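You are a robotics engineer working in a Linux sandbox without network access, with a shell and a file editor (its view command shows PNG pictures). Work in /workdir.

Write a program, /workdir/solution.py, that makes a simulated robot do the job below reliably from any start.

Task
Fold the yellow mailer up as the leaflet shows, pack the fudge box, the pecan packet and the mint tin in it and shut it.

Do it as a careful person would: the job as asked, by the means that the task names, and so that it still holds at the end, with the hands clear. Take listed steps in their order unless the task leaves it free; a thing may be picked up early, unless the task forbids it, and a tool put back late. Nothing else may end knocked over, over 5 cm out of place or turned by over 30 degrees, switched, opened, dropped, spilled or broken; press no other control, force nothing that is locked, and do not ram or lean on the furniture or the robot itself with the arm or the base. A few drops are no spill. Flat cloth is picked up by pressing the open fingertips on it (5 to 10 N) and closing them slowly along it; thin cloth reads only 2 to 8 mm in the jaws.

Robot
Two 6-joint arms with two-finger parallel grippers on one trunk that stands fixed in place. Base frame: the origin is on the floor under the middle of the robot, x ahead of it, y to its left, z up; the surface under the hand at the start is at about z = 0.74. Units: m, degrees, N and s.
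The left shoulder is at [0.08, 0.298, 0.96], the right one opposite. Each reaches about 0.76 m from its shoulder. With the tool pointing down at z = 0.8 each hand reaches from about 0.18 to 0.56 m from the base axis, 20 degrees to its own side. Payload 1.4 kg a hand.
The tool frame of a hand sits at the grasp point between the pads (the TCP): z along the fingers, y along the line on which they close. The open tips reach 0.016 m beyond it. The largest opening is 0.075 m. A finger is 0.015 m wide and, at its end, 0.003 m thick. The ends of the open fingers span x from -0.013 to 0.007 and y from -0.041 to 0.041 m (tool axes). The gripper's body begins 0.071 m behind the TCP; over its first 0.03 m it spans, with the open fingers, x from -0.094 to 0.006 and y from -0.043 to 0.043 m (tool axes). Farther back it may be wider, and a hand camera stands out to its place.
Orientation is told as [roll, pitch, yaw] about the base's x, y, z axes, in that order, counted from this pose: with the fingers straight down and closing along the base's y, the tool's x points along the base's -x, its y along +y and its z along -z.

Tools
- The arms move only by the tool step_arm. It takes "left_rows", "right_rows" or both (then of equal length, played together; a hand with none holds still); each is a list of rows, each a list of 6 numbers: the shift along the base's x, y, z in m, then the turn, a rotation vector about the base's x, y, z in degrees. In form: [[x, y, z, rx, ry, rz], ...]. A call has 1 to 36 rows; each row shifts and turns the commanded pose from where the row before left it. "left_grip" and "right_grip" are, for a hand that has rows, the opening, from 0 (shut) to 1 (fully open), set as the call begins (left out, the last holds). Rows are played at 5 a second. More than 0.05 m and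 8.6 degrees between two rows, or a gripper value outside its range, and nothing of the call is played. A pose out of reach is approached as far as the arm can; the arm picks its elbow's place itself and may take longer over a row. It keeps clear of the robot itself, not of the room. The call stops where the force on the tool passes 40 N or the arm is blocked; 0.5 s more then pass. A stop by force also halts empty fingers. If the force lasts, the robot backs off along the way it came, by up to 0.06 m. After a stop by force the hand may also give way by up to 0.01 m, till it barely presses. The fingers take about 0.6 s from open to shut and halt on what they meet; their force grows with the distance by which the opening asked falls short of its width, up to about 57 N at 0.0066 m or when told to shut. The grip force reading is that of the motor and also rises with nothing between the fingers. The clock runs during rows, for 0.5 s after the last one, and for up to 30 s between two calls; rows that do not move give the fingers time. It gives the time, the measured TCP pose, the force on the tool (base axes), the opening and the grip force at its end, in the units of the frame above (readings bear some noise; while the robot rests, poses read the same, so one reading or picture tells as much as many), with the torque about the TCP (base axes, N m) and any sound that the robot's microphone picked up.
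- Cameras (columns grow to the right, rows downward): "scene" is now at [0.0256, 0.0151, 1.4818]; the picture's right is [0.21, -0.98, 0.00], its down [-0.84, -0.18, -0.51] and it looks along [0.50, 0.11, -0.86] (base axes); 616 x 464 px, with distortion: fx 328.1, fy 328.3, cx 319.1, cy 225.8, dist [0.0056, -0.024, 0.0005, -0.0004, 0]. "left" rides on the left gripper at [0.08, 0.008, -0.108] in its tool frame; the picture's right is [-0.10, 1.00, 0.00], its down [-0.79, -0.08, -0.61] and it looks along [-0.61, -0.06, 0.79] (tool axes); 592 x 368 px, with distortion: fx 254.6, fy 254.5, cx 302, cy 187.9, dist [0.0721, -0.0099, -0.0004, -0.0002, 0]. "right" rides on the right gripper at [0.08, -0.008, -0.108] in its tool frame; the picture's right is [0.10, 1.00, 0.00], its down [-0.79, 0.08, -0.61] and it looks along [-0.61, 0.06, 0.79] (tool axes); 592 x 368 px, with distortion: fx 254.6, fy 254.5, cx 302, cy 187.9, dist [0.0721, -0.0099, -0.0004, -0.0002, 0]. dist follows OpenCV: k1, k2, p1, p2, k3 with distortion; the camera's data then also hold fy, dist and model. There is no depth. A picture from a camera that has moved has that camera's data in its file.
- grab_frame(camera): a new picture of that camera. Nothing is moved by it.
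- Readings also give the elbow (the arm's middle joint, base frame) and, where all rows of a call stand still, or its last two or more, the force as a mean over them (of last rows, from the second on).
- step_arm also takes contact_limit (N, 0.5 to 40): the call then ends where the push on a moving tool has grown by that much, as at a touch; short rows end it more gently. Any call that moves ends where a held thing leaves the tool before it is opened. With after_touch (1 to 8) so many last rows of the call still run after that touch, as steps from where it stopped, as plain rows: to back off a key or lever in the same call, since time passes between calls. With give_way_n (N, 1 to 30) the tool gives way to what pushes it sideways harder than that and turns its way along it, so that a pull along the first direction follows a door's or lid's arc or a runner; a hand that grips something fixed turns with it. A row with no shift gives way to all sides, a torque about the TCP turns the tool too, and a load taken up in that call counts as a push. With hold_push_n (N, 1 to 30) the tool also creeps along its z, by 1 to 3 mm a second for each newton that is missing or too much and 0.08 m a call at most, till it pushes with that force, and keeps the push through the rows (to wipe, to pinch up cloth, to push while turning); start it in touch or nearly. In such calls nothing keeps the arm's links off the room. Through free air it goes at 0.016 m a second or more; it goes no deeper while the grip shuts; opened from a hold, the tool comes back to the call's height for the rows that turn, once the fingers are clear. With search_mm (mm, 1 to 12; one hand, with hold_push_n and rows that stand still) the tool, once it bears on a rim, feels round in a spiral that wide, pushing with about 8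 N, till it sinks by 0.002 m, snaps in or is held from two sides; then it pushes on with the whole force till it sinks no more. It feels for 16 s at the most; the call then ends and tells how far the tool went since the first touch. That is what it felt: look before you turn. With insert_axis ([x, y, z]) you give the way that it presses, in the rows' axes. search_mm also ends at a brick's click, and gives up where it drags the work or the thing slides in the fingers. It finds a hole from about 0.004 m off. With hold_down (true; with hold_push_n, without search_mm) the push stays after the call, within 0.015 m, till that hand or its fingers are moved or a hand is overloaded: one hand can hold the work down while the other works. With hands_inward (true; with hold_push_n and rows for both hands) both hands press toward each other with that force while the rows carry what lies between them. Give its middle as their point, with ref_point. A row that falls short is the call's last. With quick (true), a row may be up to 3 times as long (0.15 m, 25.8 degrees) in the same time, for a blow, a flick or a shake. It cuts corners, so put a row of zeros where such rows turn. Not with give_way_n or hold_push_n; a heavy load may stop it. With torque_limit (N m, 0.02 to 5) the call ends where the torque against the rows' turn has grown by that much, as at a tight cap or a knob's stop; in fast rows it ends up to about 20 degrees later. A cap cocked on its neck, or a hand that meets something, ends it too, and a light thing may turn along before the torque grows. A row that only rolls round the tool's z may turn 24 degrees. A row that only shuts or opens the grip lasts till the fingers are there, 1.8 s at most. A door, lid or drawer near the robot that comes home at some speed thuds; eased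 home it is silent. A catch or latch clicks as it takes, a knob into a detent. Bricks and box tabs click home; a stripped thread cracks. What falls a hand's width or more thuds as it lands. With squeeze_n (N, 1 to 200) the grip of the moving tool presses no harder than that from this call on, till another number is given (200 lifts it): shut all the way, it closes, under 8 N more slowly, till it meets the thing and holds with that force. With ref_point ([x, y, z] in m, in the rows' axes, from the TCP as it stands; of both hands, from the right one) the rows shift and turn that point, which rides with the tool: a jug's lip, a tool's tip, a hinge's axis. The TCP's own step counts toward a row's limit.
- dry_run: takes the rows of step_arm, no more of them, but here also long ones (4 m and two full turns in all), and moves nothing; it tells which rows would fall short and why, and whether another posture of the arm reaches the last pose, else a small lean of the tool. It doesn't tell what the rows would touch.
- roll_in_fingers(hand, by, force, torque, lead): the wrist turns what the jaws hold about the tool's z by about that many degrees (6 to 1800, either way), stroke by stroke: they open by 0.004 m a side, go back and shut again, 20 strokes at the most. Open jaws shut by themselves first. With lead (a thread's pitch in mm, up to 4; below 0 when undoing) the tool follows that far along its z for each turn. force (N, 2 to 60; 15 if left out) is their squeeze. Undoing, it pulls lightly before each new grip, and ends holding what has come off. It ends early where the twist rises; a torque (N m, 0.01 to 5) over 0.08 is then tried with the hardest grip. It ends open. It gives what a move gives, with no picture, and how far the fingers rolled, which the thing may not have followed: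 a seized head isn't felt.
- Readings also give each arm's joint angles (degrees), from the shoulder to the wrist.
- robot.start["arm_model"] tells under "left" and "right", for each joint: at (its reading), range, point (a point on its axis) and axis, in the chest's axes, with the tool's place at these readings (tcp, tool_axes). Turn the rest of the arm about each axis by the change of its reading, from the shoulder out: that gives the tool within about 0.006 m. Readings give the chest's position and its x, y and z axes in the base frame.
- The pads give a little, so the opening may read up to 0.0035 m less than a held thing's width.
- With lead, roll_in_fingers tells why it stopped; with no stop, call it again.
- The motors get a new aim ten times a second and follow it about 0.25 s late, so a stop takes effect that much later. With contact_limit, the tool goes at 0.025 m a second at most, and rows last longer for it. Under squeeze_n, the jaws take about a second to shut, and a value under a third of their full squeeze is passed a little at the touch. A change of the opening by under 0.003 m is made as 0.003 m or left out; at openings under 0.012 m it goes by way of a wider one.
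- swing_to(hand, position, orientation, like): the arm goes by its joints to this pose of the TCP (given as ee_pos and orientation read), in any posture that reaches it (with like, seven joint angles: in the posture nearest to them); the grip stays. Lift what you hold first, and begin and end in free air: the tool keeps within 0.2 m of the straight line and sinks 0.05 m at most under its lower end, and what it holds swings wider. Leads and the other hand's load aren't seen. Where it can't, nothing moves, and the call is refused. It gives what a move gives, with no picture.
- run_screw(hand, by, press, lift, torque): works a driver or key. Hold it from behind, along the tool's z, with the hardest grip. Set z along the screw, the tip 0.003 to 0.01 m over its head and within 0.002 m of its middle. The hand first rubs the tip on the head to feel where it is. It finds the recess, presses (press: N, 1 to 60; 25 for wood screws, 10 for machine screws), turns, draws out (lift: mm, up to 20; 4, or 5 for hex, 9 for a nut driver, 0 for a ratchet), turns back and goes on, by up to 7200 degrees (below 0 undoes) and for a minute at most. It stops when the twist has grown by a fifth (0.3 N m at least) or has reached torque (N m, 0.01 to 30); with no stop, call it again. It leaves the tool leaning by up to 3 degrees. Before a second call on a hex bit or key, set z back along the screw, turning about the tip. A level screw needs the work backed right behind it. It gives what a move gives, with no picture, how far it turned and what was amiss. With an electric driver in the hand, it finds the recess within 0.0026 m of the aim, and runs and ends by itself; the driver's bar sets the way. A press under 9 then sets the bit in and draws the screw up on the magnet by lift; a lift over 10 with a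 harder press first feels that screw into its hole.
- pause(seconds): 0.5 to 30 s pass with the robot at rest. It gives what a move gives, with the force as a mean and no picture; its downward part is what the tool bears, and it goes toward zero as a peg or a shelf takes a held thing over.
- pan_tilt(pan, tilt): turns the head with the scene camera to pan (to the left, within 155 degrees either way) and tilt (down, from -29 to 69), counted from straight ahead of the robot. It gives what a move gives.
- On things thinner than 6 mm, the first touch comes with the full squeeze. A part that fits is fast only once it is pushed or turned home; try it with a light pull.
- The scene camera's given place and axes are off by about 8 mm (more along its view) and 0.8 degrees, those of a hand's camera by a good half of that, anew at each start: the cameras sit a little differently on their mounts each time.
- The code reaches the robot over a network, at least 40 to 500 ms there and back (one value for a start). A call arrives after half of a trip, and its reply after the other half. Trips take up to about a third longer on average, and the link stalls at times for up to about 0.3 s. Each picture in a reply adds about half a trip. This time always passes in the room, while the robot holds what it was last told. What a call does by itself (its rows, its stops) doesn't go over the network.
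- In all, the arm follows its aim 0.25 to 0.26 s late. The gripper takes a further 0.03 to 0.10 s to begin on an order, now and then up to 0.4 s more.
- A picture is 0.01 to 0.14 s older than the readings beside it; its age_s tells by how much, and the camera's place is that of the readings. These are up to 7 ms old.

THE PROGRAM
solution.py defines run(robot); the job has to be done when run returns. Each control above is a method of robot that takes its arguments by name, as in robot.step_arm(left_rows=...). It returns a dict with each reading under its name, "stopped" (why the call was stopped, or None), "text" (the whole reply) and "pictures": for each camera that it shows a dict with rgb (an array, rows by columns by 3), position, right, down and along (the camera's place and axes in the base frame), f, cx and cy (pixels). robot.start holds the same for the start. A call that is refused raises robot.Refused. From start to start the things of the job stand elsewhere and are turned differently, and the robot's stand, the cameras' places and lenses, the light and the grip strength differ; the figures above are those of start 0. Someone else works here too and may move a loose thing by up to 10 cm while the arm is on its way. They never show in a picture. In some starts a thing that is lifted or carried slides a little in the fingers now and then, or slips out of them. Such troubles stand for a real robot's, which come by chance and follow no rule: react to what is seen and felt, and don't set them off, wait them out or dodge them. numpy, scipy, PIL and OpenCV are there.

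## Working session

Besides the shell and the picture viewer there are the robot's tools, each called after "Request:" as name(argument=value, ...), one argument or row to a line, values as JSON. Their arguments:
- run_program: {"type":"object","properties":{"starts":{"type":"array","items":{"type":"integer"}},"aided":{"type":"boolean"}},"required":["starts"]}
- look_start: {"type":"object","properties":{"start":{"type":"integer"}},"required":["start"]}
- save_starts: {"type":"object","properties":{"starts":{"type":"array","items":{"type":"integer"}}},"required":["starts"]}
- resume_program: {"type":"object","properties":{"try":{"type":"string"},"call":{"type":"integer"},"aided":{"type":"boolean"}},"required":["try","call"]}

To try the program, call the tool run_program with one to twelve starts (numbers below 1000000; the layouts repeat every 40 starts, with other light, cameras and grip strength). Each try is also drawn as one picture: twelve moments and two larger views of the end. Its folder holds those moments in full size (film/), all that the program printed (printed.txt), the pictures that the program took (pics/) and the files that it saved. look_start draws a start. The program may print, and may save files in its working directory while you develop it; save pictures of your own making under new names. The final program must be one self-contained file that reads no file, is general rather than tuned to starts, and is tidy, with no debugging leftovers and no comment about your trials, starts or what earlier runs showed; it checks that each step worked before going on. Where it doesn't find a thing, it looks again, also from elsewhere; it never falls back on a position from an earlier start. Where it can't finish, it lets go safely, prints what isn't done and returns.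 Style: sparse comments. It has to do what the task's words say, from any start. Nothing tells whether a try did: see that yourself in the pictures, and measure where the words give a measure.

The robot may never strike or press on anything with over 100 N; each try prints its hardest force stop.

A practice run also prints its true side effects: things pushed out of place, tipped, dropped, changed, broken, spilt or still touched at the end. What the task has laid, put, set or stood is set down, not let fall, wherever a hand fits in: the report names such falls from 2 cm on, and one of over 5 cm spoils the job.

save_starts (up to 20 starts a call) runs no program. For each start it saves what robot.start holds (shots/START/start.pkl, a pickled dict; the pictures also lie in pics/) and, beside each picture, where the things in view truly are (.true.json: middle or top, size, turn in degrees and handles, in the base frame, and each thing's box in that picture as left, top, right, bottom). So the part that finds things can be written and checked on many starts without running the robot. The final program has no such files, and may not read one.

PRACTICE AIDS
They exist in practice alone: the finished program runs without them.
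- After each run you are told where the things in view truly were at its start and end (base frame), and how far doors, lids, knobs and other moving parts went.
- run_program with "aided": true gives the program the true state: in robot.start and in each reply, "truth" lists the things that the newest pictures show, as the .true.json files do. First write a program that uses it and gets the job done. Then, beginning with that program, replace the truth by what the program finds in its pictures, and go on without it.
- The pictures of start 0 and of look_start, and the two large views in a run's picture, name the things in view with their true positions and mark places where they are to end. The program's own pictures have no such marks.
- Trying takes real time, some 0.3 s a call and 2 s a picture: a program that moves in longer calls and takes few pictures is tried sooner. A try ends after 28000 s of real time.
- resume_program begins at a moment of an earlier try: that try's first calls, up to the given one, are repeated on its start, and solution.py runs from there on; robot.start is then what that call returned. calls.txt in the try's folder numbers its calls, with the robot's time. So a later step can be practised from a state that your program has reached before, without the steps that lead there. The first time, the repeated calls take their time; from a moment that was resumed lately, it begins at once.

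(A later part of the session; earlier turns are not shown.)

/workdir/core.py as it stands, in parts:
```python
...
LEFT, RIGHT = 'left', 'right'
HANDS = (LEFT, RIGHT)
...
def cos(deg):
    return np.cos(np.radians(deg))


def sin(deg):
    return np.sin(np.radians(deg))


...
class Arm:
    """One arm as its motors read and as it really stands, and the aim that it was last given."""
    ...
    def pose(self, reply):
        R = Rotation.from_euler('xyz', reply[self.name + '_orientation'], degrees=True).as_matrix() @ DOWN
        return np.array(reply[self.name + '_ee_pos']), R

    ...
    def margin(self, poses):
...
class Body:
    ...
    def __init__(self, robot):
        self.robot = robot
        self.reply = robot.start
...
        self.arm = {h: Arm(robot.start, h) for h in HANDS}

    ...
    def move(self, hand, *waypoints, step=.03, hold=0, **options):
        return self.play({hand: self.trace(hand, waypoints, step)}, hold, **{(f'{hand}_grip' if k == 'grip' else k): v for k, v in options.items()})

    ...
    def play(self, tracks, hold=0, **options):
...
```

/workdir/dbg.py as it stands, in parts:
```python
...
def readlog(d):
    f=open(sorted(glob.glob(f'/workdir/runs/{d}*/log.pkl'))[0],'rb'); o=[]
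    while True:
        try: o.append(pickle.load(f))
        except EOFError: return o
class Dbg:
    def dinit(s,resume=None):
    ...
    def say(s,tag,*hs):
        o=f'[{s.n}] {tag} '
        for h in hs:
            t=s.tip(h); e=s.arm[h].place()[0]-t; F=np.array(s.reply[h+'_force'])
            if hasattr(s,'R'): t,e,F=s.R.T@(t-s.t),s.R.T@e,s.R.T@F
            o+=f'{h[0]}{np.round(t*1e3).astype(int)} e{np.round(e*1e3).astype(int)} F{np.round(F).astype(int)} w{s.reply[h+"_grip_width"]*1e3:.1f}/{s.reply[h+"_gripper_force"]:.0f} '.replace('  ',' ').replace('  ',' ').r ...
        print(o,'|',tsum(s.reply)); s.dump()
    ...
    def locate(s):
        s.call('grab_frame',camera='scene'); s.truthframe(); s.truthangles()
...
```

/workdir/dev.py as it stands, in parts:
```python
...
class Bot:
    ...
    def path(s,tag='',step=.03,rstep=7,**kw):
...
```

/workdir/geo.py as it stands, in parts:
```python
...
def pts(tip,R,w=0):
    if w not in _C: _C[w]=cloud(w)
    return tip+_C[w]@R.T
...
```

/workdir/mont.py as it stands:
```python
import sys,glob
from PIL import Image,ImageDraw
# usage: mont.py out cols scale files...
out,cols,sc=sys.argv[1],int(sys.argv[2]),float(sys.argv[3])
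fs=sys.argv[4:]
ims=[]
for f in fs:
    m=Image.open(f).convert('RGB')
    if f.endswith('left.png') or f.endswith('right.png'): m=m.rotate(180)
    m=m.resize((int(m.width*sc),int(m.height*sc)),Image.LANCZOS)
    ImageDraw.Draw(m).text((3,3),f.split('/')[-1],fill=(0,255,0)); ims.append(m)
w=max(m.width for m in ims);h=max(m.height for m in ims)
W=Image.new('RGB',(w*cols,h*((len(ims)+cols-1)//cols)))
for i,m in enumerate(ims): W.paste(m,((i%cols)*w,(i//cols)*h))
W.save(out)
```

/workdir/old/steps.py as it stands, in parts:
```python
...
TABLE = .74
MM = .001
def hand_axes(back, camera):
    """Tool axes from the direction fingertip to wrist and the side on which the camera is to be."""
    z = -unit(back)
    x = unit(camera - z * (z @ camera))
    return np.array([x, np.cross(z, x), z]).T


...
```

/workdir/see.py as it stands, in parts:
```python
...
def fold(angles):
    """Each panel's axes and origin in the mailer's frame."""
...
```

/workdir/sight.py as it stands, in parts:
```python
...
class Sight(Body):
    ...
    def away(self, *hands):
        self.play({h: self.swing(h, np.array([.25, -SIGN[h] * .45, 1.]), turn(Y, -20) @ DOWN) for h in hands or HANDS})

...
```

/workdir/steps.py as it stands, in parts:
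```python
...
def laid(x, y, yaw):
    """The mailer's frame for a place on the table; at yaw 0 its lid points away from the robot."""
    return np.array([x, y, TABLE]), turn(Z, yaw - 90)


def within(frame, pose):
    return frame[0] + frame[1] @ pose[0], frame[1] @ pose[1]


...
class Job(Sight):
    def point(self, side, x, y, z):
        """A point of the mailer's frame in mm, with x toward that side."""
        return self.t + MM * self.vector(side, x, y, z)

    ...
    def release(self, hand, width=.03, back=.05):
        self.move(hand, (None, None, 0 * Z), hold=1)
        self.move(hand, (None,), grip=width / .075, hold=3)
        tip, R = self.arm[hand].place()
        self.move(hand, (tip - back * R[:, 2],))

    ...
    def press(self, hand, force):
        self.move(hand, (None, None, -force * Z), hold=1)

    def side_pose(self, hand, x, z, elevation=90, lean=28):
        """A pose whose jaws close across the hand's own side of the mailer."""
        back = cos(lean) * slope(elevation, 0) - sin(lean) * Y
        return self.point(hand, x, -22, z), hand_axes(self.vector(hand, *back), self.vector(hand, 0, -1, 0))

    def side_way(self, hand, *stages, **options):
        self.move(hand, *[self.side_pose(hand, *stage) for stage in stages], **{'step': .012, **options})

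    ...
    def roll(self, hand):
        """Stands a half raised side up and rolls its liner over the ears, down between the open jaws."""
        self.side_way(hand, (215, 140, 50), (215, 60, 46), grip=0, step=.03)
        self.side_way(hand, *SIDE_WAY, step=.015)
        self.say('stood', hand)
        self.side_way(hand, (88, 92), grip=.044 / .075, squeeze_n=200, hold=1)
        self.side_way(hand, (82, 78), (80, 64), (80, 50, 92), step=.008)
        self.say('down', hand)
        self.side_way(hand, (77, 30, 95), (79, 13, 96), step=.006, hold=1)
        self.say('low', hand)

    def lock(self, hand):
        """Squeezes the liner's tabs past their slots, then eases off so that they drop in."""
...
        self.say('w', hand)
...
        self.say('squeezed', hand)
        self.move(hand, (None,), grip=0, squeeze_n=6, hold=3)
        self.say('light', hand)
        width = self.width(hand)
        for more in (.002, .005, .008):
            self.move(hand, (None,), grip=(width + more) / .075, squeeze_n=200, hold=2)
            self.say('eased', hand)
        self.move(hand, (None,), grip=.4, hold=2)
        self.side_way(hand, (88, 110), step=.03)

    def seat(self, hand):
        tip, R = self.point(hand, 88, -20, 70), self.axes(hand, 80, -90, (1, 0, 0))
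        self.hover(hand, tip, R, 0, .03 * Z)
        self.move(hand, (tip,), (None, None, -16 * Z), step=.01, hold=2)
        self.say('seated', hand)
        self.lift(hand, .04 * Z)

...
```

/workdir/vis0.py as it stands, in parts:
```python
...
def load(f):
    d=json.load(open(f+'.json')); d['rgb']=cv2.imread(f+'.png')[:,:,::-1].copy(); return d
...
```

Request:
resume_program(
  try="061_start0",
  call=218,
  aided=true,
)

```text
start 0: the program crashed; ended at 500 s after 15 calls; force stops 0; side effects: care box right side is still touched; care box right inner is still touched; care box left side is still touched; care box left inner is still touched; picture: runs/062_start0/film.png
truly, at the start (base frame, m): yellow mailer middle [0.4, 0.108, 0.741], turned -89.0 degrees; fudge box middle [0.301, 0.407, 0.749], turned -158.0 degrees; yellow mailer inside top [0.404, 0.108, 0.743], turned -89.0 degrees; pecan packet middle [0.553, 0.327, 0.748], turned -106.0 degrees; mint tin middle [0.438, -0.321, 0.748], turned 178.0 degrees; yellow mailer right front ear middle [0.317, -0.007, 0.741], turned to -0.0 degrees (shut 90.0, open 0.0); yellow mailer left front ear middle [0.313, 0.22, 0.741], turned to -0.0 degrees (shut 90.0, open 0.0); yellow mailer right outer wall middle [0.402, -0.018, 0.741], turned to -0.0 degrees (shut 90.0, open 0.0); yellow mailer front wall middle [0.314, 0.106, 0.741], turned to 0.0 degrees (shut 90.0, open 0.0); yellow mailer right wall top middle [0.403, -0.054, 0.741], turned to 0.0 degrees (shut 90.0, open 0.0); yellow mailer left wall top middle [0.398, 0.27, 0.741], turned to 0.0 degrees (shut 90.0, open 0.0); yellow mailer right inner wall middle [0.403, -0.089, 0.741], turned to 0.0 degrees (shut 90.0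, open 0.0); yellow mailer left inner wall middle [0.397, 0.305, 0.741], turned to 0.0 degrees (shut 90.0, open 0.0); yellow mailer left outer wall middle [0.398, 0.234, 0.741], turned to -0.0 degrees (shut 90.0, open 0.0); yellow mailer left back ear middle [0.483, 0.223, 0.741], turned to 0.0 degrees (shut 90.0, open 0.0); yellow mailer right back ear middle [0.487, -0.004, 0.741], turned to 0.0 degrees (shut 90.0, open 0.0)
truly, at the end (base frame, m): yellow mailer middle [0.398, 0.0, 0.741], turned -90.0 degrees; fudge box middle [0.301, 0.407, 0.749], turned -158.0 degrees; yellow mailer inside top [0.402, 0.0, 0.743], turned -90.0 degrees; pecan packet middle [0.553, 0.327, 0.748], turned -106.0 degrees; yellow mailer right front ear middle [0.366, -0.09, 0.774], turned to 90.0 degrees (shut 90.0, open 0.0); yellow mailer left front ear middle [0.366, 0.09, 0.774], turned to 89.5 degrees (shut 90.0, open 0.0); yellow mailer right inner wall middle [0.398, -0.075, 0.775], turned to 63.1 degrees (shut 90.0, open 0.0); yellow mailer right outer wall middle [0.398, -0.093, 0.774], turned to 90.4 degrees (shut 90.0, open 0.0); yellow mailer left wall top middle [0.397, 0.09, 0.807], turned to 88.9 degrees (shut 90.0, open 0.0); yellow mailer left inner wall middle [0.397, 0.087, 0.775], turned to 91.5 degrees (shut 90.0, open 0.0); yellow mailer left outer wall middle [0.397, 0.094, 0.774], turned to 89.8 degrees (shut 90.0, open 0.0); yellow mailer right wall top middle [0.398, -0.089, 0.806], turned to 97.0 degrees (shut 90.0, open 0.0); yellow mailer right back ear middle [0.429, -0.089, 0.774], turned to 90.0 degrees (shut 90.0, open 0.0); yellow mailer left back ear middle [0.429, 0.091, 0.774], turned to 89.5 degrees (shut 90.0, open 0.0); yellow mailer front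 wall middle [0.342, 0.0, 0.774], turned to 87.4 degrees (shut 90.0, open 0.0); yellow mailer back wall middle [0.453, 0.001, 0.774], turned to 87.5 degrees (shut 90.0, open 0.0)
truly, parts that move: yellow mailer right front ear turns from 90 (shut) to 0 (open) degrees: -0 at the start, -0 to 90 on the way, 90 at the end; yellow mailer left front ear turns from 90 (shut) to 0 (open) degrees: -0 at the start, -0 to 89.5 on the way, 89.5 at the end; yellow mailer right outer wall turns from 90 (shut) to 0 (open) degrees: -0 at the start, -0 to 90.4 on the way, 90.4 at the end; yellow mailer front wall turns from 90 (shut) to 0 (open) degrees: 0 at the start, 0 to 87.4 on the way, 87.4 at the end; yellow mailer right wall top turns from 90 (shut) to 0 (open) degrees: 0 at the start, 0 to 98.9 on the way, 97 at the end; yellow mailer left wall top turns from 90 (shut) to 0 (open) degrees: 0 at the start, 0 to 89.7 on the way, 88.9 at the end; yellow mailer right inner wall turns from 90 (shut) to 0 (open) degrees: 0 at the start, 0 to 63.1 on the way, 63.1 at the end; yellow mailer left inner wall turns from 90 (shut) to 0 (open) degrees: 0 at the start, 0 to 103.6 on the way, 91.5 at the end
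[222] holds l[-92 -27 44] e[2 5 4] F[0 0 11] w9.0/35  | M[0.396, -0.001, 0.741] y-90 t0 F=86 B=87 lfe=90 rfe=90 lbe=90 rbe=91 lo=90 lt=89 li=92 ro=90 ri=2 
[227] off r[134 -14 154] e[-3 -9 -4] F[0 0 -2] w39.8/0  | M[0.397, -0.001, 0.742] y-90 t0 F=87 B=87 lfe=90 lbe=90 lo=90 lt=89 li=92 rt=1 ri=14 
[229] stood r[92 -19 92] e[-2 -3 0] F[2 -1 0] w0.0/43  | M[0.397, -0.001, 0.742] y-90 t0 F=87 B=88 lfe=90 rfe=90 lbe=90 rbe=90 lo=90 lt=89 li=92 ro=90 rt=4 ri=16 
[231] down r[80 -17 54] e[0 -5 -4] F[2 -2 2] w44.1/0  | M[0.397, -0.001, 0.741] y-90 t0 F=87 B=88 lfe=90 rfe=90 lbe=90 rbe=90 lo=90 lt=89 li=92 ro=90 rt=95 ri=28 
[232] low r[76 -16 17] e[3 -6 -4] F[-1 1 3] w44.1/1  | M[0.397, -0.001, 0.741] y-90 t0 F=87 B=88 lfe=90 rfe=90 lbe=90 rbe=90 lo=90 lt=89 li=92 ro=90 rt=99 ri=52 
  <233> stopped in row 4 (right hand): the held thing left the tool; the commanded pose is now the measured one
Traceback (most recent call last):
  File "solution.py", line 10, in run
    b.roll(h); b.lock(h); b.locate(); b.say('locked',h)
               ~~~~~~^^^
  File "/workdir/steps.py", line 365, in lock
    self.side_way(hand, (88, 12, 96), grip=.032 / .075, step=.003, hold=1)
    ~~~~~~~~~~~~~^^^^^^^^^^^^^^^^^^^^^^^^^^^^^^^^^^^^^^^^^^^^^^^^^^^^^^^^^
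  File "/workdir/steps.py", line 318, in side_way
    self.move(hand, *[self.side_pose(hand, *stage) for stage in stages], **{'step': .012, **options})
    ~~~~~~~~~^^^^^^^^^^^^^^^^^^^^^^^^^^^^^^^^^^^^^^^^^^^^^^^^^^^^^^^^^^^^^^^^^^^^^^^^^^^^^^^^^^^^^^^^
  File "/workdir/core.py", line 197, in move
    return self.play({hand: self.trace(hand, waypoints, step)}, hold, **{(f'{hand}_grip' if k == 'grip' else k): v for k, v in options.items()})
           ~~~~~~~~~^^^^^^^^^^^^^^^^^^^^^^^^^^^^^^^^^^^^^^^^^^^^^^^^^^^^^^^^^^^^^^^^^^^^^^^^^^^^^^^^^^^^^^^^^^^^^^^^^^^^^^^^^^^^^^^^^^^^^^^^^^^^
  File "/workdir/core.py", line 237, in play
    raise Trouble(self.reply['stopped'] or 'a move fell short')
core.Trouble: stopped in row 4 (right hand): the held thing left the tool; the commanded pose is now the measured one
```

```bash
cd /workdir; cat runs/062*/printed.txt | sed 's/M\[/[/'
```

```text
[222] holds l[-92 -27 44] e[2 5 4] F[0 0 11] w9.0/35  | [0.396, -0.001, 0.741] y-90 t0 F=86 B=87 lfe=90 rfe=90 lbe=90 rbe=91 lo=90 lt=89 li=92 ro=90 ri=2 
[227] off r[134 -14 154] e[-3 -9 -4] F[0 0 -2] w39.8/0  | [0.397, -0.001, 0.742] y-90 t0 F=87 B=87 lfe=90 lbe=90 lo=90 lt=89 li=92 rt=1 ri=14 
[229] stood r[92 -19 92] e[-2 -3 0] F[2 -1 0] w0.0/43  | [0.397, -0.001, 0.742] y-90 t0 F=87 B=88 lfe=90 rfe=90 lbe=90 rbe=90 lo=90 lt=89 li=92 ro=90 rt=4 ri=16 
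[231] down r[80 -17 54] e[0 -5 -4] F[2 -2 2] w44.1/0  | [0.397, -0.001, 0.741] y-90 t0 F=87 B=88 lfe=90 rfe=90 lbe=90 rbe=90 lo=90 lt=89 li=92 ro=90 rt=95 ri=28 
[232] low r[76 -16 17] e[3 -6 -4] F[-1 1 3] w44.1/1  | [0.397, -0.001, 0.741] y-90 t0 F=87 B=88 lfe=90 rfe=90 lbe=90 rbe=90 lo=90 lt=89 li=92 ro=90 rt=99 ri=52 
  <233> stopped in row 4 (right hand): the held thing left the tool; the commanded pose is now the measured one
Traceback (most recent call last):
  File "solution.py", line 10, in run
    b.roll(h); b.lock(h); b.locate(); b.say('locked',h)
               ~~~~~~^^^
  File "/workdir/steps.py", line 365, in lock
    self.side_way(hand, (88, 12, 96), grip=.032 / .075, step=.003, hold=1)
    ~~~~~~~~~~~~~^^^^^^^^^^^^^^^^^^^^^^^^^^^^^^^^^^^^^^^^^^^^^^^^^^^^^^^^^
  File "/workdir/steps.py", line 318, in side_way
    self.move(hand, *[self.side_pose(hand, *stage) for stage in stages], **{'step': .012, **options})
    ~~~~~~~~~^^^^^^^^^^^^^^^^^^^^^^^^^^^^^^^^^^^^^^^^^^^^^^^^^^^^^^^^^^^^^^^^^^^^^^^^^^^^^^^^^^^^^^^^
  File "/workdir/core.py", line 197, in move
    return self.play({hand: self.trace(hand, waypoints, step)}, hold, **{(f'{hand}_grip' if k == 'grip' else k): v for k, v in options.items()})
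           ~~~~~~~~~^^^^^^^^^^^^^^^^^^^^^^^^^^^^^^^^^^^^^^^^^^^^^^^^^^^^^^^^^^^^^^^^^^^^^^^^^^^^^^^^^^^^^^^^^^^^^^^^^^^^^^^^^^^^^^^^^^^^^^^^^^^^
  File "/workdir/core.py", line 237, in play
    raise Trouble(self.reply['stopped'] or 'a move fell short')
core.Trouble: stopped in row 4 (right hand): the held thing left the tool; the commanded pose is now the measured one
```

```bash
cd /workdir; python3 - <<'E'
s=open('steps.py').read()
s=s.replace("""        self.side_way(hand, (88, 12, 96), grip=.032 / .075, step=.003, hold=1)
        self.say('w', hand)
        self.move(hand, (None,), grip=0, squeeze_n=24, hold=6)
""","""        self.side_way(hand, (86, 11, 96), step=.003)
        self.say('w', hand)
        self.move(hand, (None,), grip=0, squeeze_n=24, hold=8)
""")
open('steps.py','w').write(s)
s=open('core.py').read()
s=s.replace("""            short = 'out of reach' in self.reply['text']
""","""            short, slipped = 'out of reach' in self.reply['text'], re.search(r'row (\\d+).*left the tool', self.reply['text'])
            if slipped and not self.loaded:
                done = min(first + int(slipped[1]), count)
                for h, track in states.items():
                    arm = self.arm[h]
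                    arm.q, arm.drag, arm.force, arm.command = *track[done][:3], arm.pose(self.reply)
                return self.play({h: [(s[0], s[2]) for s in track[done:]] for h, track in states.items()}, **options)
""").replace("""        self.reply = robot.start
""","""        self.reply = robot.start
        self.loaded = False
""")
open('core.py','w').write(s)
E
cat > solution.py <<E
import sys; sys.path.insert(0,'/workdir')
from dbg import *
from steps import *
class B(Dbg,Job):
    pass
def run(robot):
    b=B(robot); b.dinit(('062',232)); k='left'; h='right'
    b.lock(h); b.locate(); b.say('locked',h)
    b.seat(h); b.release(k,.035,.06); b.away(); b.locate(); b.say('end')
E
python3 fake.py | tail -1
```

```text
ok t 25.500000000000004
```

Request:
resume_program(
  try="062_start0",
  call=232,
  aided=true,
)

```text
start 0: the program ran to its end; ended at 529 s after 17 calls; force stops 0; side effects: none; picture: runs/063_start0/film.png
truly, at the start (base frame, m): yellow mailer middle [0.4, 0.108, 0.741], turned -89.0 degrees; fudge box middle [0.301, 0.407, 0.749], turned -158.0 degrees; yellow mailer inside top [0.404, 0.108, 0.743], turned -89.0 degrees; pecan packet middle [0.553, 0.327, 0.748], turned -106.0 degrees; mint tin middle [0.438, -0.321, 0.748], turned 178.0 degrees; yellow mailer right front ear middle [0.317, -0.007, 0.741], turned to -0.0 degrees (shut 90.0, open 0.0); yellow mailer left front ear middle [0.313, 0.22, 0.741], turned to -0.0 degrees (shut 90.0, open 0.0); yellow mailer right outer wall middle [0.402, -0.018, 0.741], turned to -0.0 degrees (shut 90.0, open 0.0); yellow mailer front wall middle [0.314, 0.106, 0.741], turned to 0.0 degrees (shut 90.0, open 0.0); yellow mailer right wall top middle [0.403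, -0.054, 0.741], turned to 0.0 degrees (shut 90.0, open 0.0); yellow mailer left wall top middle [0.398, 0.27, 0.741], turned to 0.0 degrees (shut 90.0, open 0.0); yellow mailer right inner wall middle [0.403, -0.089, 0.741], turned to 0.0 degrees (shut 90.0, open 0.0); yellow mailer left inner wall middle [0.397, 0.305, 0.741], turned to 0.0 degrees (shut 90.0, open 0.0); yellow mailer left outer wall middle [0.398, 0.234, 0.741], turned to -0.0 degrees (shut 90.0, open 0.0); yellow mailer left back ear middle [0.483, 0.223, 0.741], turned to 0.0 degrees (shut 90.0, open 0.0); yellow mailer right back ear middle [0.487, -0.004, 0.741], turned to 0.0 degrees (shut 90.0, open 0.0)
truly, at the end (base frame, m): yellow mailer middle [0.399, 0.001, 0.741], turned -89.0 degrees; fudge box middle [0.301, 0.407, 0.749], turned -158.0 degrees; yellow mailer inside top [0.403, 0.001, 0.743], turned -89.0 degrees; pecan packet middle [0.553, 0.327, 0.748], turned -106.0 degrees; mint tin middle [0.397, -0.369, 0.748], turned 173.0 degrees; yellow mailer left lid wing middle [0.457, 0.108, 0.859], turned to 0.9 degrees (shut 90.0, open 0.0); yellow mailer left wall top middle [0.398, 0.092, 0.807], turned to 88.0 degrees (shut 90.0, open 0.0); yellow mailer left front ear middle [0.366, 0.091, 0.774], turned to 89.5 degrees (shut 90.0, open 0.0)
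truly, parts that move: yellow mailer right front ear turns from 90 (shut) to 0 (open) degrees: -0 at the start, -0 to 90 on the way, 89.5 at the end; yellow mailer left front ear turns from 90 (shut) to 0 (open) degrees: -0 at the start, -0 to 90 on the way, 89.5 at the end; yellow mailer right outer wall turns from 90 (shut) to 0 (open) degrees: -0 at the start, -0 to 90.4 on the way, 89.8 at the end; yellow mailer front wall turns from 90 (shut) to 0 (open) degrees: 0 at the start, 0 to 87.5 on the way, 87.5 at the end; yellow mailer right wall top turns from 90 (shut) to 0 (open) degrees: 0 at the start, 0 to 98.9 on the way, 69.6 at the end; yellow mailer left wall top turns from 90 (shut) to 0 (open) degrees: 0 at the start, 0 to 89.1 on the way, 88 at the end; yellow mailer right inner wall turns from 90 (shut) to 0 (open) degrees: 0 at the start, 0 to 110.7 on the way, 108.6 at the end; yellow mailer left inner wall turns from 90 (shut) to 0 (open) degrees: 0 at the start, 0 to 91.7 on the way, 91.3 at the end
[233] w r[79 -15 14] e[7 -7 -3] F[-2 2 0] w44.1/0  | M[0.397, -0.001, 0.741] y-90 t0 F=87 B=88 lfe=90 rfe=90 lbe=90 rbe=90 lo=90 lt=89 li=92 ro=90 rt=99 ri=54 
[234] squeezed r[90 -14 16] e[-4 -8 -5] F[4 1 3] w9.7/24  | M[0.399, 0.001, 0.743] y-89 t1 F=87 B=88 lfe=90 rfe=90 lbe=90 rbe=90 lo=90 lt=89 li=91 ro=90 rt=70 ri=110 
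[235] light r[89 -14 16] e[-3 -8 -5] F[4 0 3] w9.7/24  | M[0.399, 0.001, 0.743] y-89 t1 F=87 B=88 lfe=90 rfe=90 lbe=90 rbe=90 lo=90 lt=89 li=91 ro=90 rt=70 ri=110 
[236] eased r[90 -14 16] e[-4 -8 -5] F[2 1 1] w10.5/6  | M[0.399, 0.001, 0.742] y-89 t0 F=87 B=88 lfe=90 rfe=90 lbe=90 rbe=90 lo=90 lt=89 li=91 ro=90 rt=69 ri=111 
[237] eased r[89 -15 16] e[-3 -7 -5] F[1 1 0] w14.4/1  | M[0.399, 0.001, 0.742] y-89 t0 F=87 B=88 lfe=90 rfe=90 lbe=90 rbe=90 lo=90 lt=89 li=91 ro=90 rt=69 ri=109 
[238] eased r[88 -15 16] e[-2 -7 -5] F[0 -1 0] w17.5/0  | M[0.399, 0.001, 0.741] y-89 t0 F=87 B=88 lfe=90 rfe=90 lbe=90 rbe=90 lo=90 lt=89 li=91 ro=90 rt=69 ri=109 
[241] locked r[90 -23 112] e[0 -2 -2] F[0 -1 -1] w29.6/0  | M[0.398, 0.001, 0.742] y-89 t0 F=87 B=88 lfe=90 rfe=90 lbe=90 lo=90 lt=89 li=91 ro=90 rt=69 ri=109 
[243] seated r[92 -26 71] e[-4 6 -1] F[0 -1 23] w0.0/44  | M[0.399, 0.001, 0.741] y-89 t0 F=88 B=88 lfe=90 rfe=90 lbe=90 rbe=90 lo=90 lt=89 li=91 ro=90 rt=70 ri=108 
[249] end  | M[0.399, 0.001, 0.741] y-89 t0 F=88 lfe=90 lt=88
```

```bash
cd /workdir; sed -i "s/s+=f\"{k}={t\['now'\]:.0f} \"/s+=f\"{k}={t['now']:.{1 if k[1:] in ('o','t','i') and t['now']>60 else 0}f} \"/" dev.py; grep -n "k}=" dev.py; cat > solution.py <<E
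import sys; sys.path.insert(0,'/workdir')
from dbg import *
from steps import *
class B(Dbg,Job):
    pass
def run(robot):
    b=B(robot); b.dinit(('063',234)); k='left'; h='right'
    b.move(h,(None,),grip=0,squeeze_n=10,hold=6); b.say('s10',h)
    for f in (8,14,20,26):
        b.press(h,f); b.say(f'p{f}',h)
    width=b.width(h)
    for more in (.002, .005, .008):
        b.move(h, (None,), grip=(width + more) / .075, squeeze_n=200, hold=2)
        b.say('eased', h)
E
python3 fake.py | tail -1
```

```text
30:        if t and abs(t['now'])>=1: s+=f"{k}={t['now']:.{1 if k[1:] in ('o','t','i') and t['now']>60 else 0}f} "
ok t 9.799999999999999
```

Request:
resume_program(
  try="063_start0",
  call=234,
  aided=true,
)

```text
start 0: the program crashed; ended at 511 s after 6 calls; force stops 1, the hardest at 40 N; side effects: care box is still touched; care box right side is still touched; care box right inner is still touched; care box left side is still touched; care box left inner is still touched; care box front is still touched; picture: runs/064_start0/film.png
truly, at the start (base frame, m): yellow mailer middle [0.4, 0.108, 0.741], turned -89.0 degrees; fudge box middle [0.301, 0.407, 0.749], turned -158.0 degrees; yellow mailer inside top [0.404, 0.108, 0.743], turned -89.0 degrees; pecan packet middle [0.553, 0.327, 0.748], turned -106.0 degrees; mint tin middle [0.438, -0.321, 0.748], turned 178.0 degrees; yellow mailer right front ear middle [0.317, -0.007, 0.741], turned to -0.0 degrees (shut 90.0, open 0.0); yellow mailer left front ear middle [0.313, 0.22, 0.741], turned to -0.0 degrees (shut 90.0, open 0.0); yellow mailer right outer wall middle [0.402, -0.018, 0.741], turned to -0.0 degrees (shut 90.0, open 0.0); yellow mailer front wall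 middle [0.314, 0.106, 0.741], turned to 0.0 degrees (shut 90.0, open 0.0); yellow mailer right wall top middle [0.403, -0.054, 0.741], turned to 0.0 degrees (shut 90.0, open 0.0); yellow mailer left wall top middle [0.398, 0.27, 0.741], turned to 0.0 degrees (shut 90.0, open 0.0); yellow mailer right inner wall middle [0.403, -0.089, 0.741], turned to 0.0 degrees (shut 90.0, open 0.0); yellow mailer left inner wall middle [0.397, 0.305, 0.741], turned to 0.0 degrees (shut 90.0, open 0.0); yellow mailer left outer wall middle [0.398, 0.234, 0.741], turned to -0.0 degrees (shut 90.0, open 0.0); yellow mailer left back ear middle [0.483, 0.223, 0.741], turned to 0.0 degrees (shut 90.0, open 0.0); yellow mailer right back ear middle [0.487, -0.004, 0.741], turned to 0.0 degrees (shut 90.0, open 0.0)
truly, at the end (base frame, m): yellow mailer middle [0.398, 0.001, 0.741], turned -90.0 degrees; fudge box middle [0.301, 0.407, 0.749], turned -158.0 degrees; yellow mailer inside top [0.402, 0.001, 0.743], turned -90.0 degrees; pecan packet middle [0.553, 0.327, 0.748], turned -106.0 degrees; yellow mailer right front ear middle [0.365, -0.089, 0.775], turned to 89.5 degrees (shut 90.0, open 0.0); yellow mailer left front ear middle [0.365, 0.091, 0.775], turned to 89.5 degrees (shut 90.0, open 0.0); yellow mailer right outer wall middle [0.398, -0.092, 0.774], turned to 89.9 degrees (shut 90.0, open 0.0); yellow mailer right inner wall middle [0.398, -0.085, 0.777], turned to 108.8 degrees (shut 90.0, open 0.0); yellow mailer left wall top middle [0.398, 0.091, 0.807], turned to 89.1 degrees (shut 90.0, open 0.0); yellow mailer left inner wall middle [0.398, 0.088, 0.775], turned to 91.3 degrees (shut 90.0, open 0.0); yellow mailer left outer wall middle [0.398, 0.095, 0.774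], turned to 89.8 degrees (shut 90.0, open 0.0); yellow mailer right wall top middle [0.398, -0.089, 0.808], turned to 69.3 degrees (shut 90.0, open 0.0); yellow mailer front wall middle [0.341, 0.001, 0.774], turned to 85.2 degrees (shut 90.0, open 0.0); yellow mailer left lid wing middle [0.457, 0.108, 0.859], turned to 0.9 degrees (shut 90.0, open 0.0); yellow mailer back wall middle [0.453, 0.002, 0.774], turned to 87.6 degrees (shut 90.0, open 0.0); yellow mailer right lid wing middle [0.458, -0.104, 0.859], turned to 0.9 degrees (shut 90.0, open 0.0)
truly, parts that move: yellow mailer right front ear turns from 90 (shut) to 0 (open) degrees: -0 at the start, -0 to 90 on the way, 89.5 at the end; yellow mailer left front ear turns from 90 (shut) to 0 (open) degrees: -0 at the start, -0 to 90 on the way, 89.5 at the end; yellow mailer right outer wall turns from 90 (shut) to 0 (open) degrees: -0 at the start, -0 to 90.4 on the way, 89.9 at the end; yellow mailer front wall turns from 90 (shut) to 0 (open) degrees: 0 at the start, 0 to 87.5 on the way, 85.2 at the end; yellow mailer right wall top turns from 90 (shut) to 0 (open) degrees: 0 at the start, 0 to 98.9 on the way, 69.3 at the end; yellow mailer left wall top turns from 90 (shut) to 0 (open) degrees: 0 at the start, 0 to 89.1 on the way, 89.1 at the end; yellow mailer right inner wall turns from 90 (shut) to 0 (open) degrees: 0 at the start, 0 to 110.4 on the way, 108.8 at the end; yellow mailer left inner wall turns from 90 (shut) to 0 (open) degrees: 0 at the start, 0 to 91.5 on the way, 91.3 at the end
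[235] s10 r[89 -14 16] e[-3 -8 -5] F[4 0 2] w9.7/24  | M[0.399, 0.001, 0.743] y-89 t1 F=87 B=88 lfe=90 rfe=90 lbe=90 lo=90.4 lt=89.1 li=91.3 ro=90.4 rt=69.6 ri=110.4 
[236] p8 r[89 -16 14] e[-3 -6 -3] F[3 1 5] w9.7/24  | M[0.398, 0.001, 0.742] y-89 t0 F=87 B=88 lfe=90 rfe=90 lbe=90 lo=90.0 lt=89.1 li=91.3 ro=90.4 rt=69.6 ri=110.4 
[237] p14 r[91 -17 13] e[-5 -5 -2] F[2 2 12] w9.7/24  | M[0.398, 0.001, 0.741] y-90 t0 F=87 B=88 lfe=90 rfe=90 lbe=90 lo=89.8 lt=89.1 li=91.3 ro=90.4 rt=69.6 ri=110.4 
[238] p20 r[92 -19 13] e[-6 -3 -2] F[4 2 18] w9.7/24  | M[0.398, 0.001, 0.741] y-90 t0 F=87 B=88 lfe=90 rfe=90 lbe=90 lo=89.8 lt=89.1 li=91.3 ro=90.4 rt=69.8 ri=110.3 
[239] p26 r[94 -21 10] e[-8 -1 1] F[4 1 23] w9.7/24  | M[0.398, 0.001, 0.741] y-90 t0 F=88 B=88 lfe=90 rfe=90 lbe=90 lo=89.8 lt=89.1 li=91.3 ro=90.4 rt=70.2 ri=109.8 
  <240> stops so far: 1, the hardest at 40 N stopped in row 2 (right hand): the force on the tool passed its limit at 40 N (the readings are from after the stop); the commanded pose is now the measured one
Traceback (most recent call last):
  File "solution.py", line 13, in run
    b.move(h, (None,), grip=(width + more) / .075, squeeze_n=200, hold=2)
    ~~~~~~^^^^^^^^^^^^^^^^^^^^^^^^^^^^^^^^^^^^^^^^^^^^^^^^^^^^^^^^^^^^^^^
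  File "/workdir/core.py", line 198, in move
    return self.play({hand: self.trace(hand, waypoints, step)}, hold, **{(f'{hand}_grip' if k == 'grip' else k): v for k, v in options.items()})
           ~~~~~~~~~^^^^^^^^^^^^^^^^^^^^^^^^^^^^^^^^^^^^^^^^^^^^^^^^^^^^^^^^^^^^^^^^^^^^^^^^^^^^^^^^^^^^^^^^^^^^^^^^^^^^^^^^^^^^^^^^^^^^^^^^^^^^
  File "/workdir/core.py", line 244, in play
    raise Trouble(self.reply['stopped'] or 'a move fell short')
core.Trouble: stopped in row 2 (right hand): the force on the tool passed its limit at 40 N (the readings are from after the stop); the commanded pose is now the measured one
```

```bash
cd /workdir; cat > tmp/tab.py <<'E'
import sys; sys.path.insert(0,'/workdir')
from dbg import *
for spec in sys.argv[1:]:
    r,side=spec.split(':'); side={'l':'left','r':'right'}[side]
    for e in readlog(r):
        if e['name']!='state': continue
        rep=e['d']['reply']; T={t['name'][14:]:t for t in rep.get('truth',[])}
        try: a,b,g=[T[f'{side} {n}']['now'] for n in ('outer wall','wall top','inner wall')]
        except KeyError: continue
        if a+b+g<255: continue
        x=93.4+64.9*cos(a)+6.8*cos(a+b)+66.3*cos(a+b+g); z=1.35+64.9*sin(a)+6.8*sin(a+b)+66.3*sin(a+b+g)
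        print(r,e['n'],a,b,g,'x %.2f z %.2f'%(x,z),'w %.1f/%.0f'%(rep[side+'_grip_width']*1e3,rep[side+'_gripper_force']))
E
python3 tmp/tab.py 055:l 057:l 059:l 060:l 061:l 063:r 064:r
```

```text
055 189 89.8 66.2 101.0 x 72.50 z 4.41 w 17.5/3
055 190 90.0 67.1 112.8 x 87.02 z 2.60 w 8.6/54
057 197 90.5 81.7 84.1 x 70.39 z 2.76 w 21.8/15
057 198 90.4 81.7 84.2 x 70.51 z 2.77 w 22.2/9
057 199 90.4 80.4 86.2 x 71.32 z 2.73 w 24.6/9
057 203 89.0 84.7 81.7 x 71.06 z 2.83 w 30.4/0
059 197 90.4 70.2 109.9 x 87.11 z 2.21 w 10.5/20
059 198 90.4 70.1 109.9 x 87.00 z 2.22 w 10.5/26
059 199 90.4 68.9 111.1 x 87.05 z 2.35 w 9.4/57
060 197 90.4 70.2 109.9 x 87.11 z 2.21 w 10.5/20
060 198 90.4 70.4 109.7 x 87.10 z 2.19 w 10.9/12
060 199 90.4 70.6 109.4 x 86.98 z 2.16 w 10.9/7
060 200 90.4 70.7 109.4 x 87.09 z 2.15 w 10.9/7
060 201 90.4 70.8 109.3 x 87.09 z 2.14 w 11.3/6
060 202 90.4 70.9 109.2 x 87.08 z 2.13 w 11.3/6
060 203 90.4 71.5 108.6 x 87.06 z 2.06 w 11.3/4
060 204 89.7 74.7 104.4 x 85.80 z 1.79 w 15.6/0
060 205 89.7 75.1 104.0 x 85.79 z 1.75 w 18.3/0
060 206 89.7 75.4 103.8 x 85.90 z 1.71 w 30.4/0
060 208 89.7 75.6 103.6 x 85.89 z 1.69 w 30.4/0
061 208 89.7 75.6 103.6 x 85.89 z 1.69 w 30.4/0
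061 209 89.7 75.9 103.2 x 85.76 z 1.65 w 20.3/0
061 210 89.6 78.8 100.5 x 85.92 z 1.33 w 20.3/0
061 211 89.6 80.6 98.7 x 85.88 z 1.12 w 20.3/0
061 212 89.6 88.1 92.3 x 87.06 z 0.22 w 20.3/0
061 213 89.6 88.9 91.5 x 87.06 z 0.13 w 20.3/0
061 214 89.6 89.7 90.7 x 87.05 z 0.03 w 20.3/0
061 216 89.6 89.7 90.7 x 87.05 z 0.03 w 20.3/0
061 218 89.5 88.6 90.7 x 85.78 z 0.19 w 20.3/0
063 234 90.4 69.8 110.3 x 87.13 z 2.25 w 9.7/24
063 235 90.4 69.6 110.4 x 87.02 z 2.28 w 9.7/24
063 236 90.4 69.3 110.7 x 87.03 z 2.31 w 10.5/6
063 237 89.9 69.4 109.3 x 85.53 z 2.37 w 14.4/1
063 238 89.9 69.4 109.3 x 85.53 z 2.37 w 17.5/0
063 241 89.9 69.4 109.2 x 85.42 z 2.38 w 29.6/0
063 243 89.8 70.1 108.3 x 85.16 z 2.32 w 0.0/44
064 234 90.4 69.8 110.3 x 87.13 z 2.25 w 9.7/24
064 235 90.4 69.6 110.4 x 87.02 z 2.28 w 9.7/24
064 236 90.4 69.6 110.4 x 87.02 z 2.28 w 9.7/24
064 237 90.4 69.6 110.4 x 87.02 z 2.28 w 9.7/24
064 238 90.4 69.8 110.3 x 87.13 z 2.25 w 9.7/24
064 239 90.4 70.2 109.8 x 87.00 z 2.21 w 9.7/24
```

```bash
cd /workdir; python3 - <<'E'
s=open('steps.py').read()
s=s.replace("return self.point(hand, x, -22, z), hand_axes","return self.point(hand, x, np.interp(z, [20, 50], [-12, -22]), z), hand_axes")
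open('steps.py','w').write(s)
E
cat > solution.py <<E
import sys; sys.path.insert(0,'/workdir')
from dbg import *
from steps import *
class B(Dbg,Job):
    pass
def run(robot):
    b=B(robot); b.dinit(('062',231)); k='left'; h='right'
    b.side_way(h, (77, 32, 95), (80, 20, 96), (86,19,96), step=.006, hold=1); b.say('low',h)
    b.move(h, (None,), grip=0, squeeze_n=24, hold=8); b.say('squeezed', h)
    b.press(h,11); b.say('p',h)
    width=b.width(h)
    for more in (.002, .005):
        b.move(h, (None,), grip=(width + more) / .075, squeeze_n=200, hold=4)
        b.say('eased', h)
    b.move(h, (None,None,0*Z), grip=.4, hold=1)
    b.side_way(h, (88, 110), step=.03); b.say('up',h)
    b.seat(h); b.release(k,.035,.06); b.away(); b.locate(); b.say('end')
E
python3 fake.py | tail -1
```

```text
ok t 27.400000000000002
```

Request:
resume_program(
  try="062_start0",
  call=231,
  aided=true,
)

```text
start 0: the program ran to its end; ended at 528 s after 15 calls; force stops 0; side effects: none; picture: runs/065_start0/film.png
truly, at the start (base frame, m): yellow mailer middle [0.4, 0.108, 0.741], turned -89.0 degrees; fudge box middle [0.301, 0.407, 0.749], turned -158.0 degrees; yellow mailer inside top [0.404, 0.108, 0.743], turned -89.0 degrees; pecan packet middle [0.553, 0.327, 0.748], turned -106.0 degrees; mint tin middle [0.438, -0.321, 0.748], turned 178.0 degrees; yellow mailer right front ear middle [0.317, -0.007, 0.741], turned to -0.0 degrees (shut 90.0, open 0.0); yellow mailer left front ear middle [0.313, 0.22, 0.741], turned to -0.0 degrees (shut 90.0, open 0.0); yellow mailer right outer wall middle [0.402, -0.018, 0.741], turned to -0.0 degrees (shut 90.0, open 0.0); yellow mailer front wall middle [0.314, 0.106, 0.741], turned to 0.0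 degrees (shut 90.0, open 0.0); yellow mailer right wall top middle [0.403, -0.054, 0.741], turned to 0.0 degrees (shut 90.0, open 0.0); yellow mailer left wall top middle [0.398, 0.27, 0.741], turned to 0.0 degrees (shut 90.0, open 0.0); yellow mailer right inner wall middle [0.403, -0.089, 0.741], turned to 0.0 degrees (shut 90.0, open 0.0); yellow mailer left inner wall middle [0.397, 0.305, 0.741], turned to 0.0 degrees (shut 90.0, open 0.0); yellow mailer left outer wall middle [0.398, 0.234, 0.741], turned to -0.0 degrees (shut 90.0, open 0.0); yellow mailer left back ear middle [0.483, 0.223, 0.741], turned to 0.0 degrees (shut 90.0, open 0.0); yellow mailer right back ear middle [0.487, -0.004, 0.741], turned to 0.0 degrees (shut 90.0, open 0.0)
truly, at the end (base frame, m): yellow mailer middle [0.398, 0.001, 0.741], turned -90.0 degrees; fudge box middle [0.301, 0.407, 0.749], turned -158.0 degrees; yellow mailer inside top [0.402, 0.001, 0.743], turned -90.0 degrees; pecan packet middle [0.553, 0.327, 0.748], turned -106.0 degrees; mint tin middle [0.397, -0.369, 0.748], turned 173.0 degrees; yellow mailer left lid wing middle [0.454, 0.107, 0.859], turned to 0.9 degrees (shut 90.0, open 0.0); yellow mailer left wall top middle [0.398, 0.091, 0.807], turned to 87.9 degrees (shut 90.0, open 0.0); yellow mailer left front ear middle [0.367, 0.091, 0.773], turned to 89.5 degrees (shut 90.0, open 0.0)
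truly, parts that move: yellow mailer right front ear turns from 90 (shut) to 0 (open) degrees: -0 at the start, -0 to 90.1 on the way, 89.5 at the end; yellow mailer left front ear turns from 90 (shut) to 0 (open) degrees: -0 at the start, -0 to 89.6 on the way, 89.5 at the end; yellow mailer right outer wall turns from 90 (shut) to 0 (open) degrees: -0 at the start, -0 to 90.4 on the way, 89.6 at the end; yellow mailer front wall turns from 90 (shut) to 0 (open) degrees: 0 at the start, 0 to 89.3 on the way, 89.3 at the end; yellow mailer right wall top turns from 90 (shut) to 0 (open) degrees: 0 at the start, 0 to 98.9 on the way, 87.3 at the end; yellow mailer left wall top turns from 90 (shut) to 0 (open) degrees: 0 at the start, 0 to 89 on the way, 87.9 at the end; yellow mailer right inner wall turns from 90 (shut) to 0 (open) degrees: 0 at the start, 0 to 108.5 on the way, 92.1 at the end; yellow mailer left inner wall turns from 90 (shut) to 0 (open) degrees: 0 at the start, 0 to 91.7 on the way, 91.5 at the end
[232] low r[79 -7 23] e[7 -5 -4] F[-2 1 1] w44.1/0  | M[0.397, -0.001, 0.741] y-90 t0 F=87 B=88 lfe=90 rfe=90 lbe=90 rbe=90 lo=89.6 lt=88.9 li=91.5 ro=89.9 rt=98.9 ri=50 
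[233] squeezed r[86 -5 25] e[0 -7 -6] F[3 1 3] w17.9/19  | M[0.399, 0.001, 0.742] y-89 t0 F=87 B=88 lfe=90 rfe=90 lbe=90 rbe=90 lo=90.1 lt=88.9 li=91.5 ro=90.4 rt=73.8 ri=96.9 
[234] p r[90 -7 23] e[-4 -5 -4] F[3 1 13] w10.1/20  | M[0.399, 0.001, 0.741] y-89 t0 F=87 B=88 lfe=90 rfe=90 lbe=90 rbe=90 lo=89.8 lt=88.9 li=91.5 ro=90.4 rt=71.6 ri=108.5 
  <235> heard: click, click
[235] eased r[91 -20 9] e[-5 8 10] F[0 2 4] w12.5/1  | M[0.398, 0.001, 0.741] y-90 t0 F=86 B=89 lfe=90 rfe=90 lbe=90 rbe=90 lo=89.8 lt=89.0 li=91.5 ro=89.9 rt=80.0 ri=100.3 
[236] eased r[93 -21 9] e[-7 9 10] F[0 3 5] w15.2/0  | M[0.398, 0.001, 0.741] y-90 t0 F=86 B=89 lfe=90 rfe=90 lbe=90 rbe=90 lo=89.8 lt=89.0 li=91.5 ro=89.7 rt=80.0 ri=100.2 
[238] up r[87 -17 113] e[1 -5 -3] F[0 1 0] w30.0/0  | M[0.398, 0.001, 0.742] y-90 t0 F=89 B=89 lfe=90 rfe=90 lbe=90 rbe=90 lo=89.8 lt=89.0 li=91.4 ro=89.6 rt=80.1 ri=99.1 L=-1 
[240] seated r[91 -24 69] e[-3 4 1] F[1 0 19] w0.0/41  | M[0.398, 0.001, 0.741] y-90 t0 F=89 B=89 lfe=90 rfe=90 lbe=90 rbe=90 lo=89.7 lt=89.0 li=91.4 ro=90.4 rt=87.2 ri=92.4 L=-1 
[246] end  | M[0.398, 0.001, 0.741] y-90 t0 F=89 lfe=90 lt=87.9
```

```bash
cd /workdir; python3 tmp/tab.py 065:r
```

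```text
065 233 90.4 73.8 96.9 x 76.15 z 2.60 w 17.9/19
065 234 90.4 71.6 108.5 x 87.06 z 2.05 w 10.1/20
065 235 89.9 80.0 100.3 x 87.05 z 1.14 w 12.5/1
065 236 89.7 80.0 100.2 x 86.93 z 1.17 w 15.2/0
065 238 89.6 80.1 99.1 x 85.77 z 1.18 w 30.0/0
065 240 90.4 87.2 92.4 x 86.15 z 0.23 w 0.0/41
```

```bash
cd /workdir; python3 - <<'E'
s=open('steps.py').read()
i=s.index("        self.side_way(hand, (77, 30, 95)"); j=s.index("    def seat(")
s=s[:i]+'''        self.side_way(hand, (77, 32, 95), (80, 20, 96), (86, 19, 96), step=.006)
        self.say('low', hand)

    def lock(self, hand):
        """Squeezes the liner's tabs over their slots, then eases off under a push, which drags them in."""
        for squeeze in (30, 45):
            self.move(hand, (None,), grip=0, squeeze_n=squeeze, hold=7)
            self.say('squeezed', hand)
            if self.width(hand) < .014:
                break
        self.press(hand, 11)
        self.move(hand, (None,), grip=(self.width(hand) + .002) / .075, squeeze_n=200, hold=4)
        self.say('eased', hand)
        self.move(hand, (None, None, 0 * Z), grip=.4, hold=1)
        self.side_way(hand, (88, 110), step=.03)

'''+s[j:]
open('steps.py','w').write(s)
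E
cat > tmp/lidreach.py <<'E'
import sys; sys.path.insert(0,'/workdir')
from dbg import *
from steps import *
import geo
st=pickle.load(open('shots/0/start.pkl','rb'))
A={h:Arm(st,h) for h in HANDS}
print(np.degrees(A[LEFT].real.low),np.degrees(A[LEFT].real.high))
def low(tip,R,w=0): return (geo.pts(tip,R,w)[:,2].min()-TABLE)*1e3
def grip(panel,point,out,along,lean,camera,angles,M):
    R,t=fold(angles)[panel]
    return within(laid(*M),(MM*(t+R@point),hand_axes(R@(out*cos(lean)+along*sin(lean)),-camera*R@along)))
for x in (.40,.43):
  for lean in (40,55,65,75,85):
    for cam in (1,-1):
        P=[grip('flap',np.array([60,250,0]),Y,X,lean,cam,dict(back=88,lid=32,flap=f),(x,0,0)) for f in range(0,121,10)]
        print('flap',x,lean,cam,[int(A[RIGHT].margin(P[:k])) for k in (1,7,10,11,12,13)],[int(low(*P[k])) for k in (9,10,11,12)])
for x in (.37,.40):
  for lean in (40,50,60):
    for cam in (1,-1):
        S=[(w,0) for w in range(0,101,10)]+[(100,l) for l in (10,20,30,40,50)]
        P=[grip('right wing',np.array([120,186,0]),X,Y,lean,cam,{'back':88,'lid':l,'right wing':w},(x,0,0)) for w,l in S]
        print('wing',x,lean,cam,[int(A[RIGHT].margin(P[:k])) for k in (1,6,11,14,15,16)],[int(low(*P[k])) for k in (13,14,15)])
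E
python3 tmp/lidreach.py; python3 mont.py tmp/m.png 1 1.6 $(ls runs/065_start0/pics/*scene.png | tail -1)
```

```text
[-148.  -88.    2.  -88.    2. -118.] [173. 118. 175.  88. 178. 118.]
flap 0.4 40 1 [9, -1, -1, -1, -1, -1] [33, 8, -11, -28]
flap 0.4 40 -1 [40, -1, -1, -1, -1, -1] [6, -25, -52, -74]
flap 0.4 55 1 [11, -1, -1, -1, -1, -1] [50, 26, 5, -11]
flap 0.4 55 -1 [37, -1, -1, -1, -1, -1] [24, -2, -26, -45]
flap 0.4 65 1 [10, -1, -1, -1, -1, -1] [56, 33, 14, -1]
flap 0.4 65 -1 [34, -1, -1, -1, -1, -1] [32, 13, -3, -19]
flap 0.4 75 1 [5, -1, -1, -1, -1, -1] [64, 43, 26, 12]
flap 0.4 75 -1 [23, -1, -1, -1, -1, -1] [39, 23, 10, 2]
flap 0.4 85 1 [-1, -1, -1, -1, -1, -1] [74, 56, 41, 28]
flap 0.4 85 -1 [12, -1, -1, -1, -1, -1] [49, 34, 24, 18]
flap 0.43 40 1 [11, -1, -1, -1, -1, -1] [33, 8, -11, -28]
flap 0.43 40 -1 [50, -1, -1, -1, -1, -1] [6, -25, -52, -74]
flap 0.43 55 1 [12, -1, -1, -1, -1, -1] [50, 26, 5, -11]
flap 0.43 55 -1 [44, -1, -1, -1, -1, -1] [24, -2, -26, -45]
flap 0.43 65 1 [11, -1, -1, -1, -1, -1] [56, 33, 14, -1]
flap 0.43 65 -1 [34, -1, -1, -1, -1, -1] [32, 13, -3, -19]
flap 0.43 75 1 [6, -1, -1, -1, -1, -1] [64, 43, 26, 12]
flap 0.43 75 -1 [22, -1, -1, -1, -1, -1] [39, 23, 10, 2]
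flap 0.43 85 1 [-1, -1, -1, -1, -1, -1] [74, 56, 41, 28]
flap 0.43 85 -1 [11, -1, -1, -1, -1, -1] [49, 34, 24, 18]
wing 0.37 40 1 [38, 28, 22, -6, -6, -6] [31, -3, -37]
wing 0.37 40 -1 [24, -1, -1, -1, -1, -1] [23, -3, -33]
wing 0.37 50 1 [41, 38, 32, -2, -9, -9] [56, 19, -15]
wing 0.37 50 -1 [21, -1, -1, -1, -1, -1] [40, 10, -17]
wing 0.37 60 1 [36, 36, 36, 3, -5, -11] [82, 44, 7]
wing 0.37 60 -1 [18, -1, -1, -1, -1, -1] [59, 28, -2]
wing 0.4 40 1 [38, 38, 34, 5, -1, -1] [31, -3, -37]
wing 0.4 40 -1 [25, -1, -1, -1, -1, -1] [23, -3, -33]
wing 0.4 50 1 [36, 36, 36, 9, 2, -1] [56, 19, -15]
wing 0.4 50 -1 [22, -1, -1, -1, -1, -1] [40, 10, -17]
wing 0.4 60 1 [31, 31, 31, 15, 6, 0] [82, 44, 7]
wing 0.4 60 -1 [19, -1, -1, -1, -1, -1] [59, 28, -2]
```

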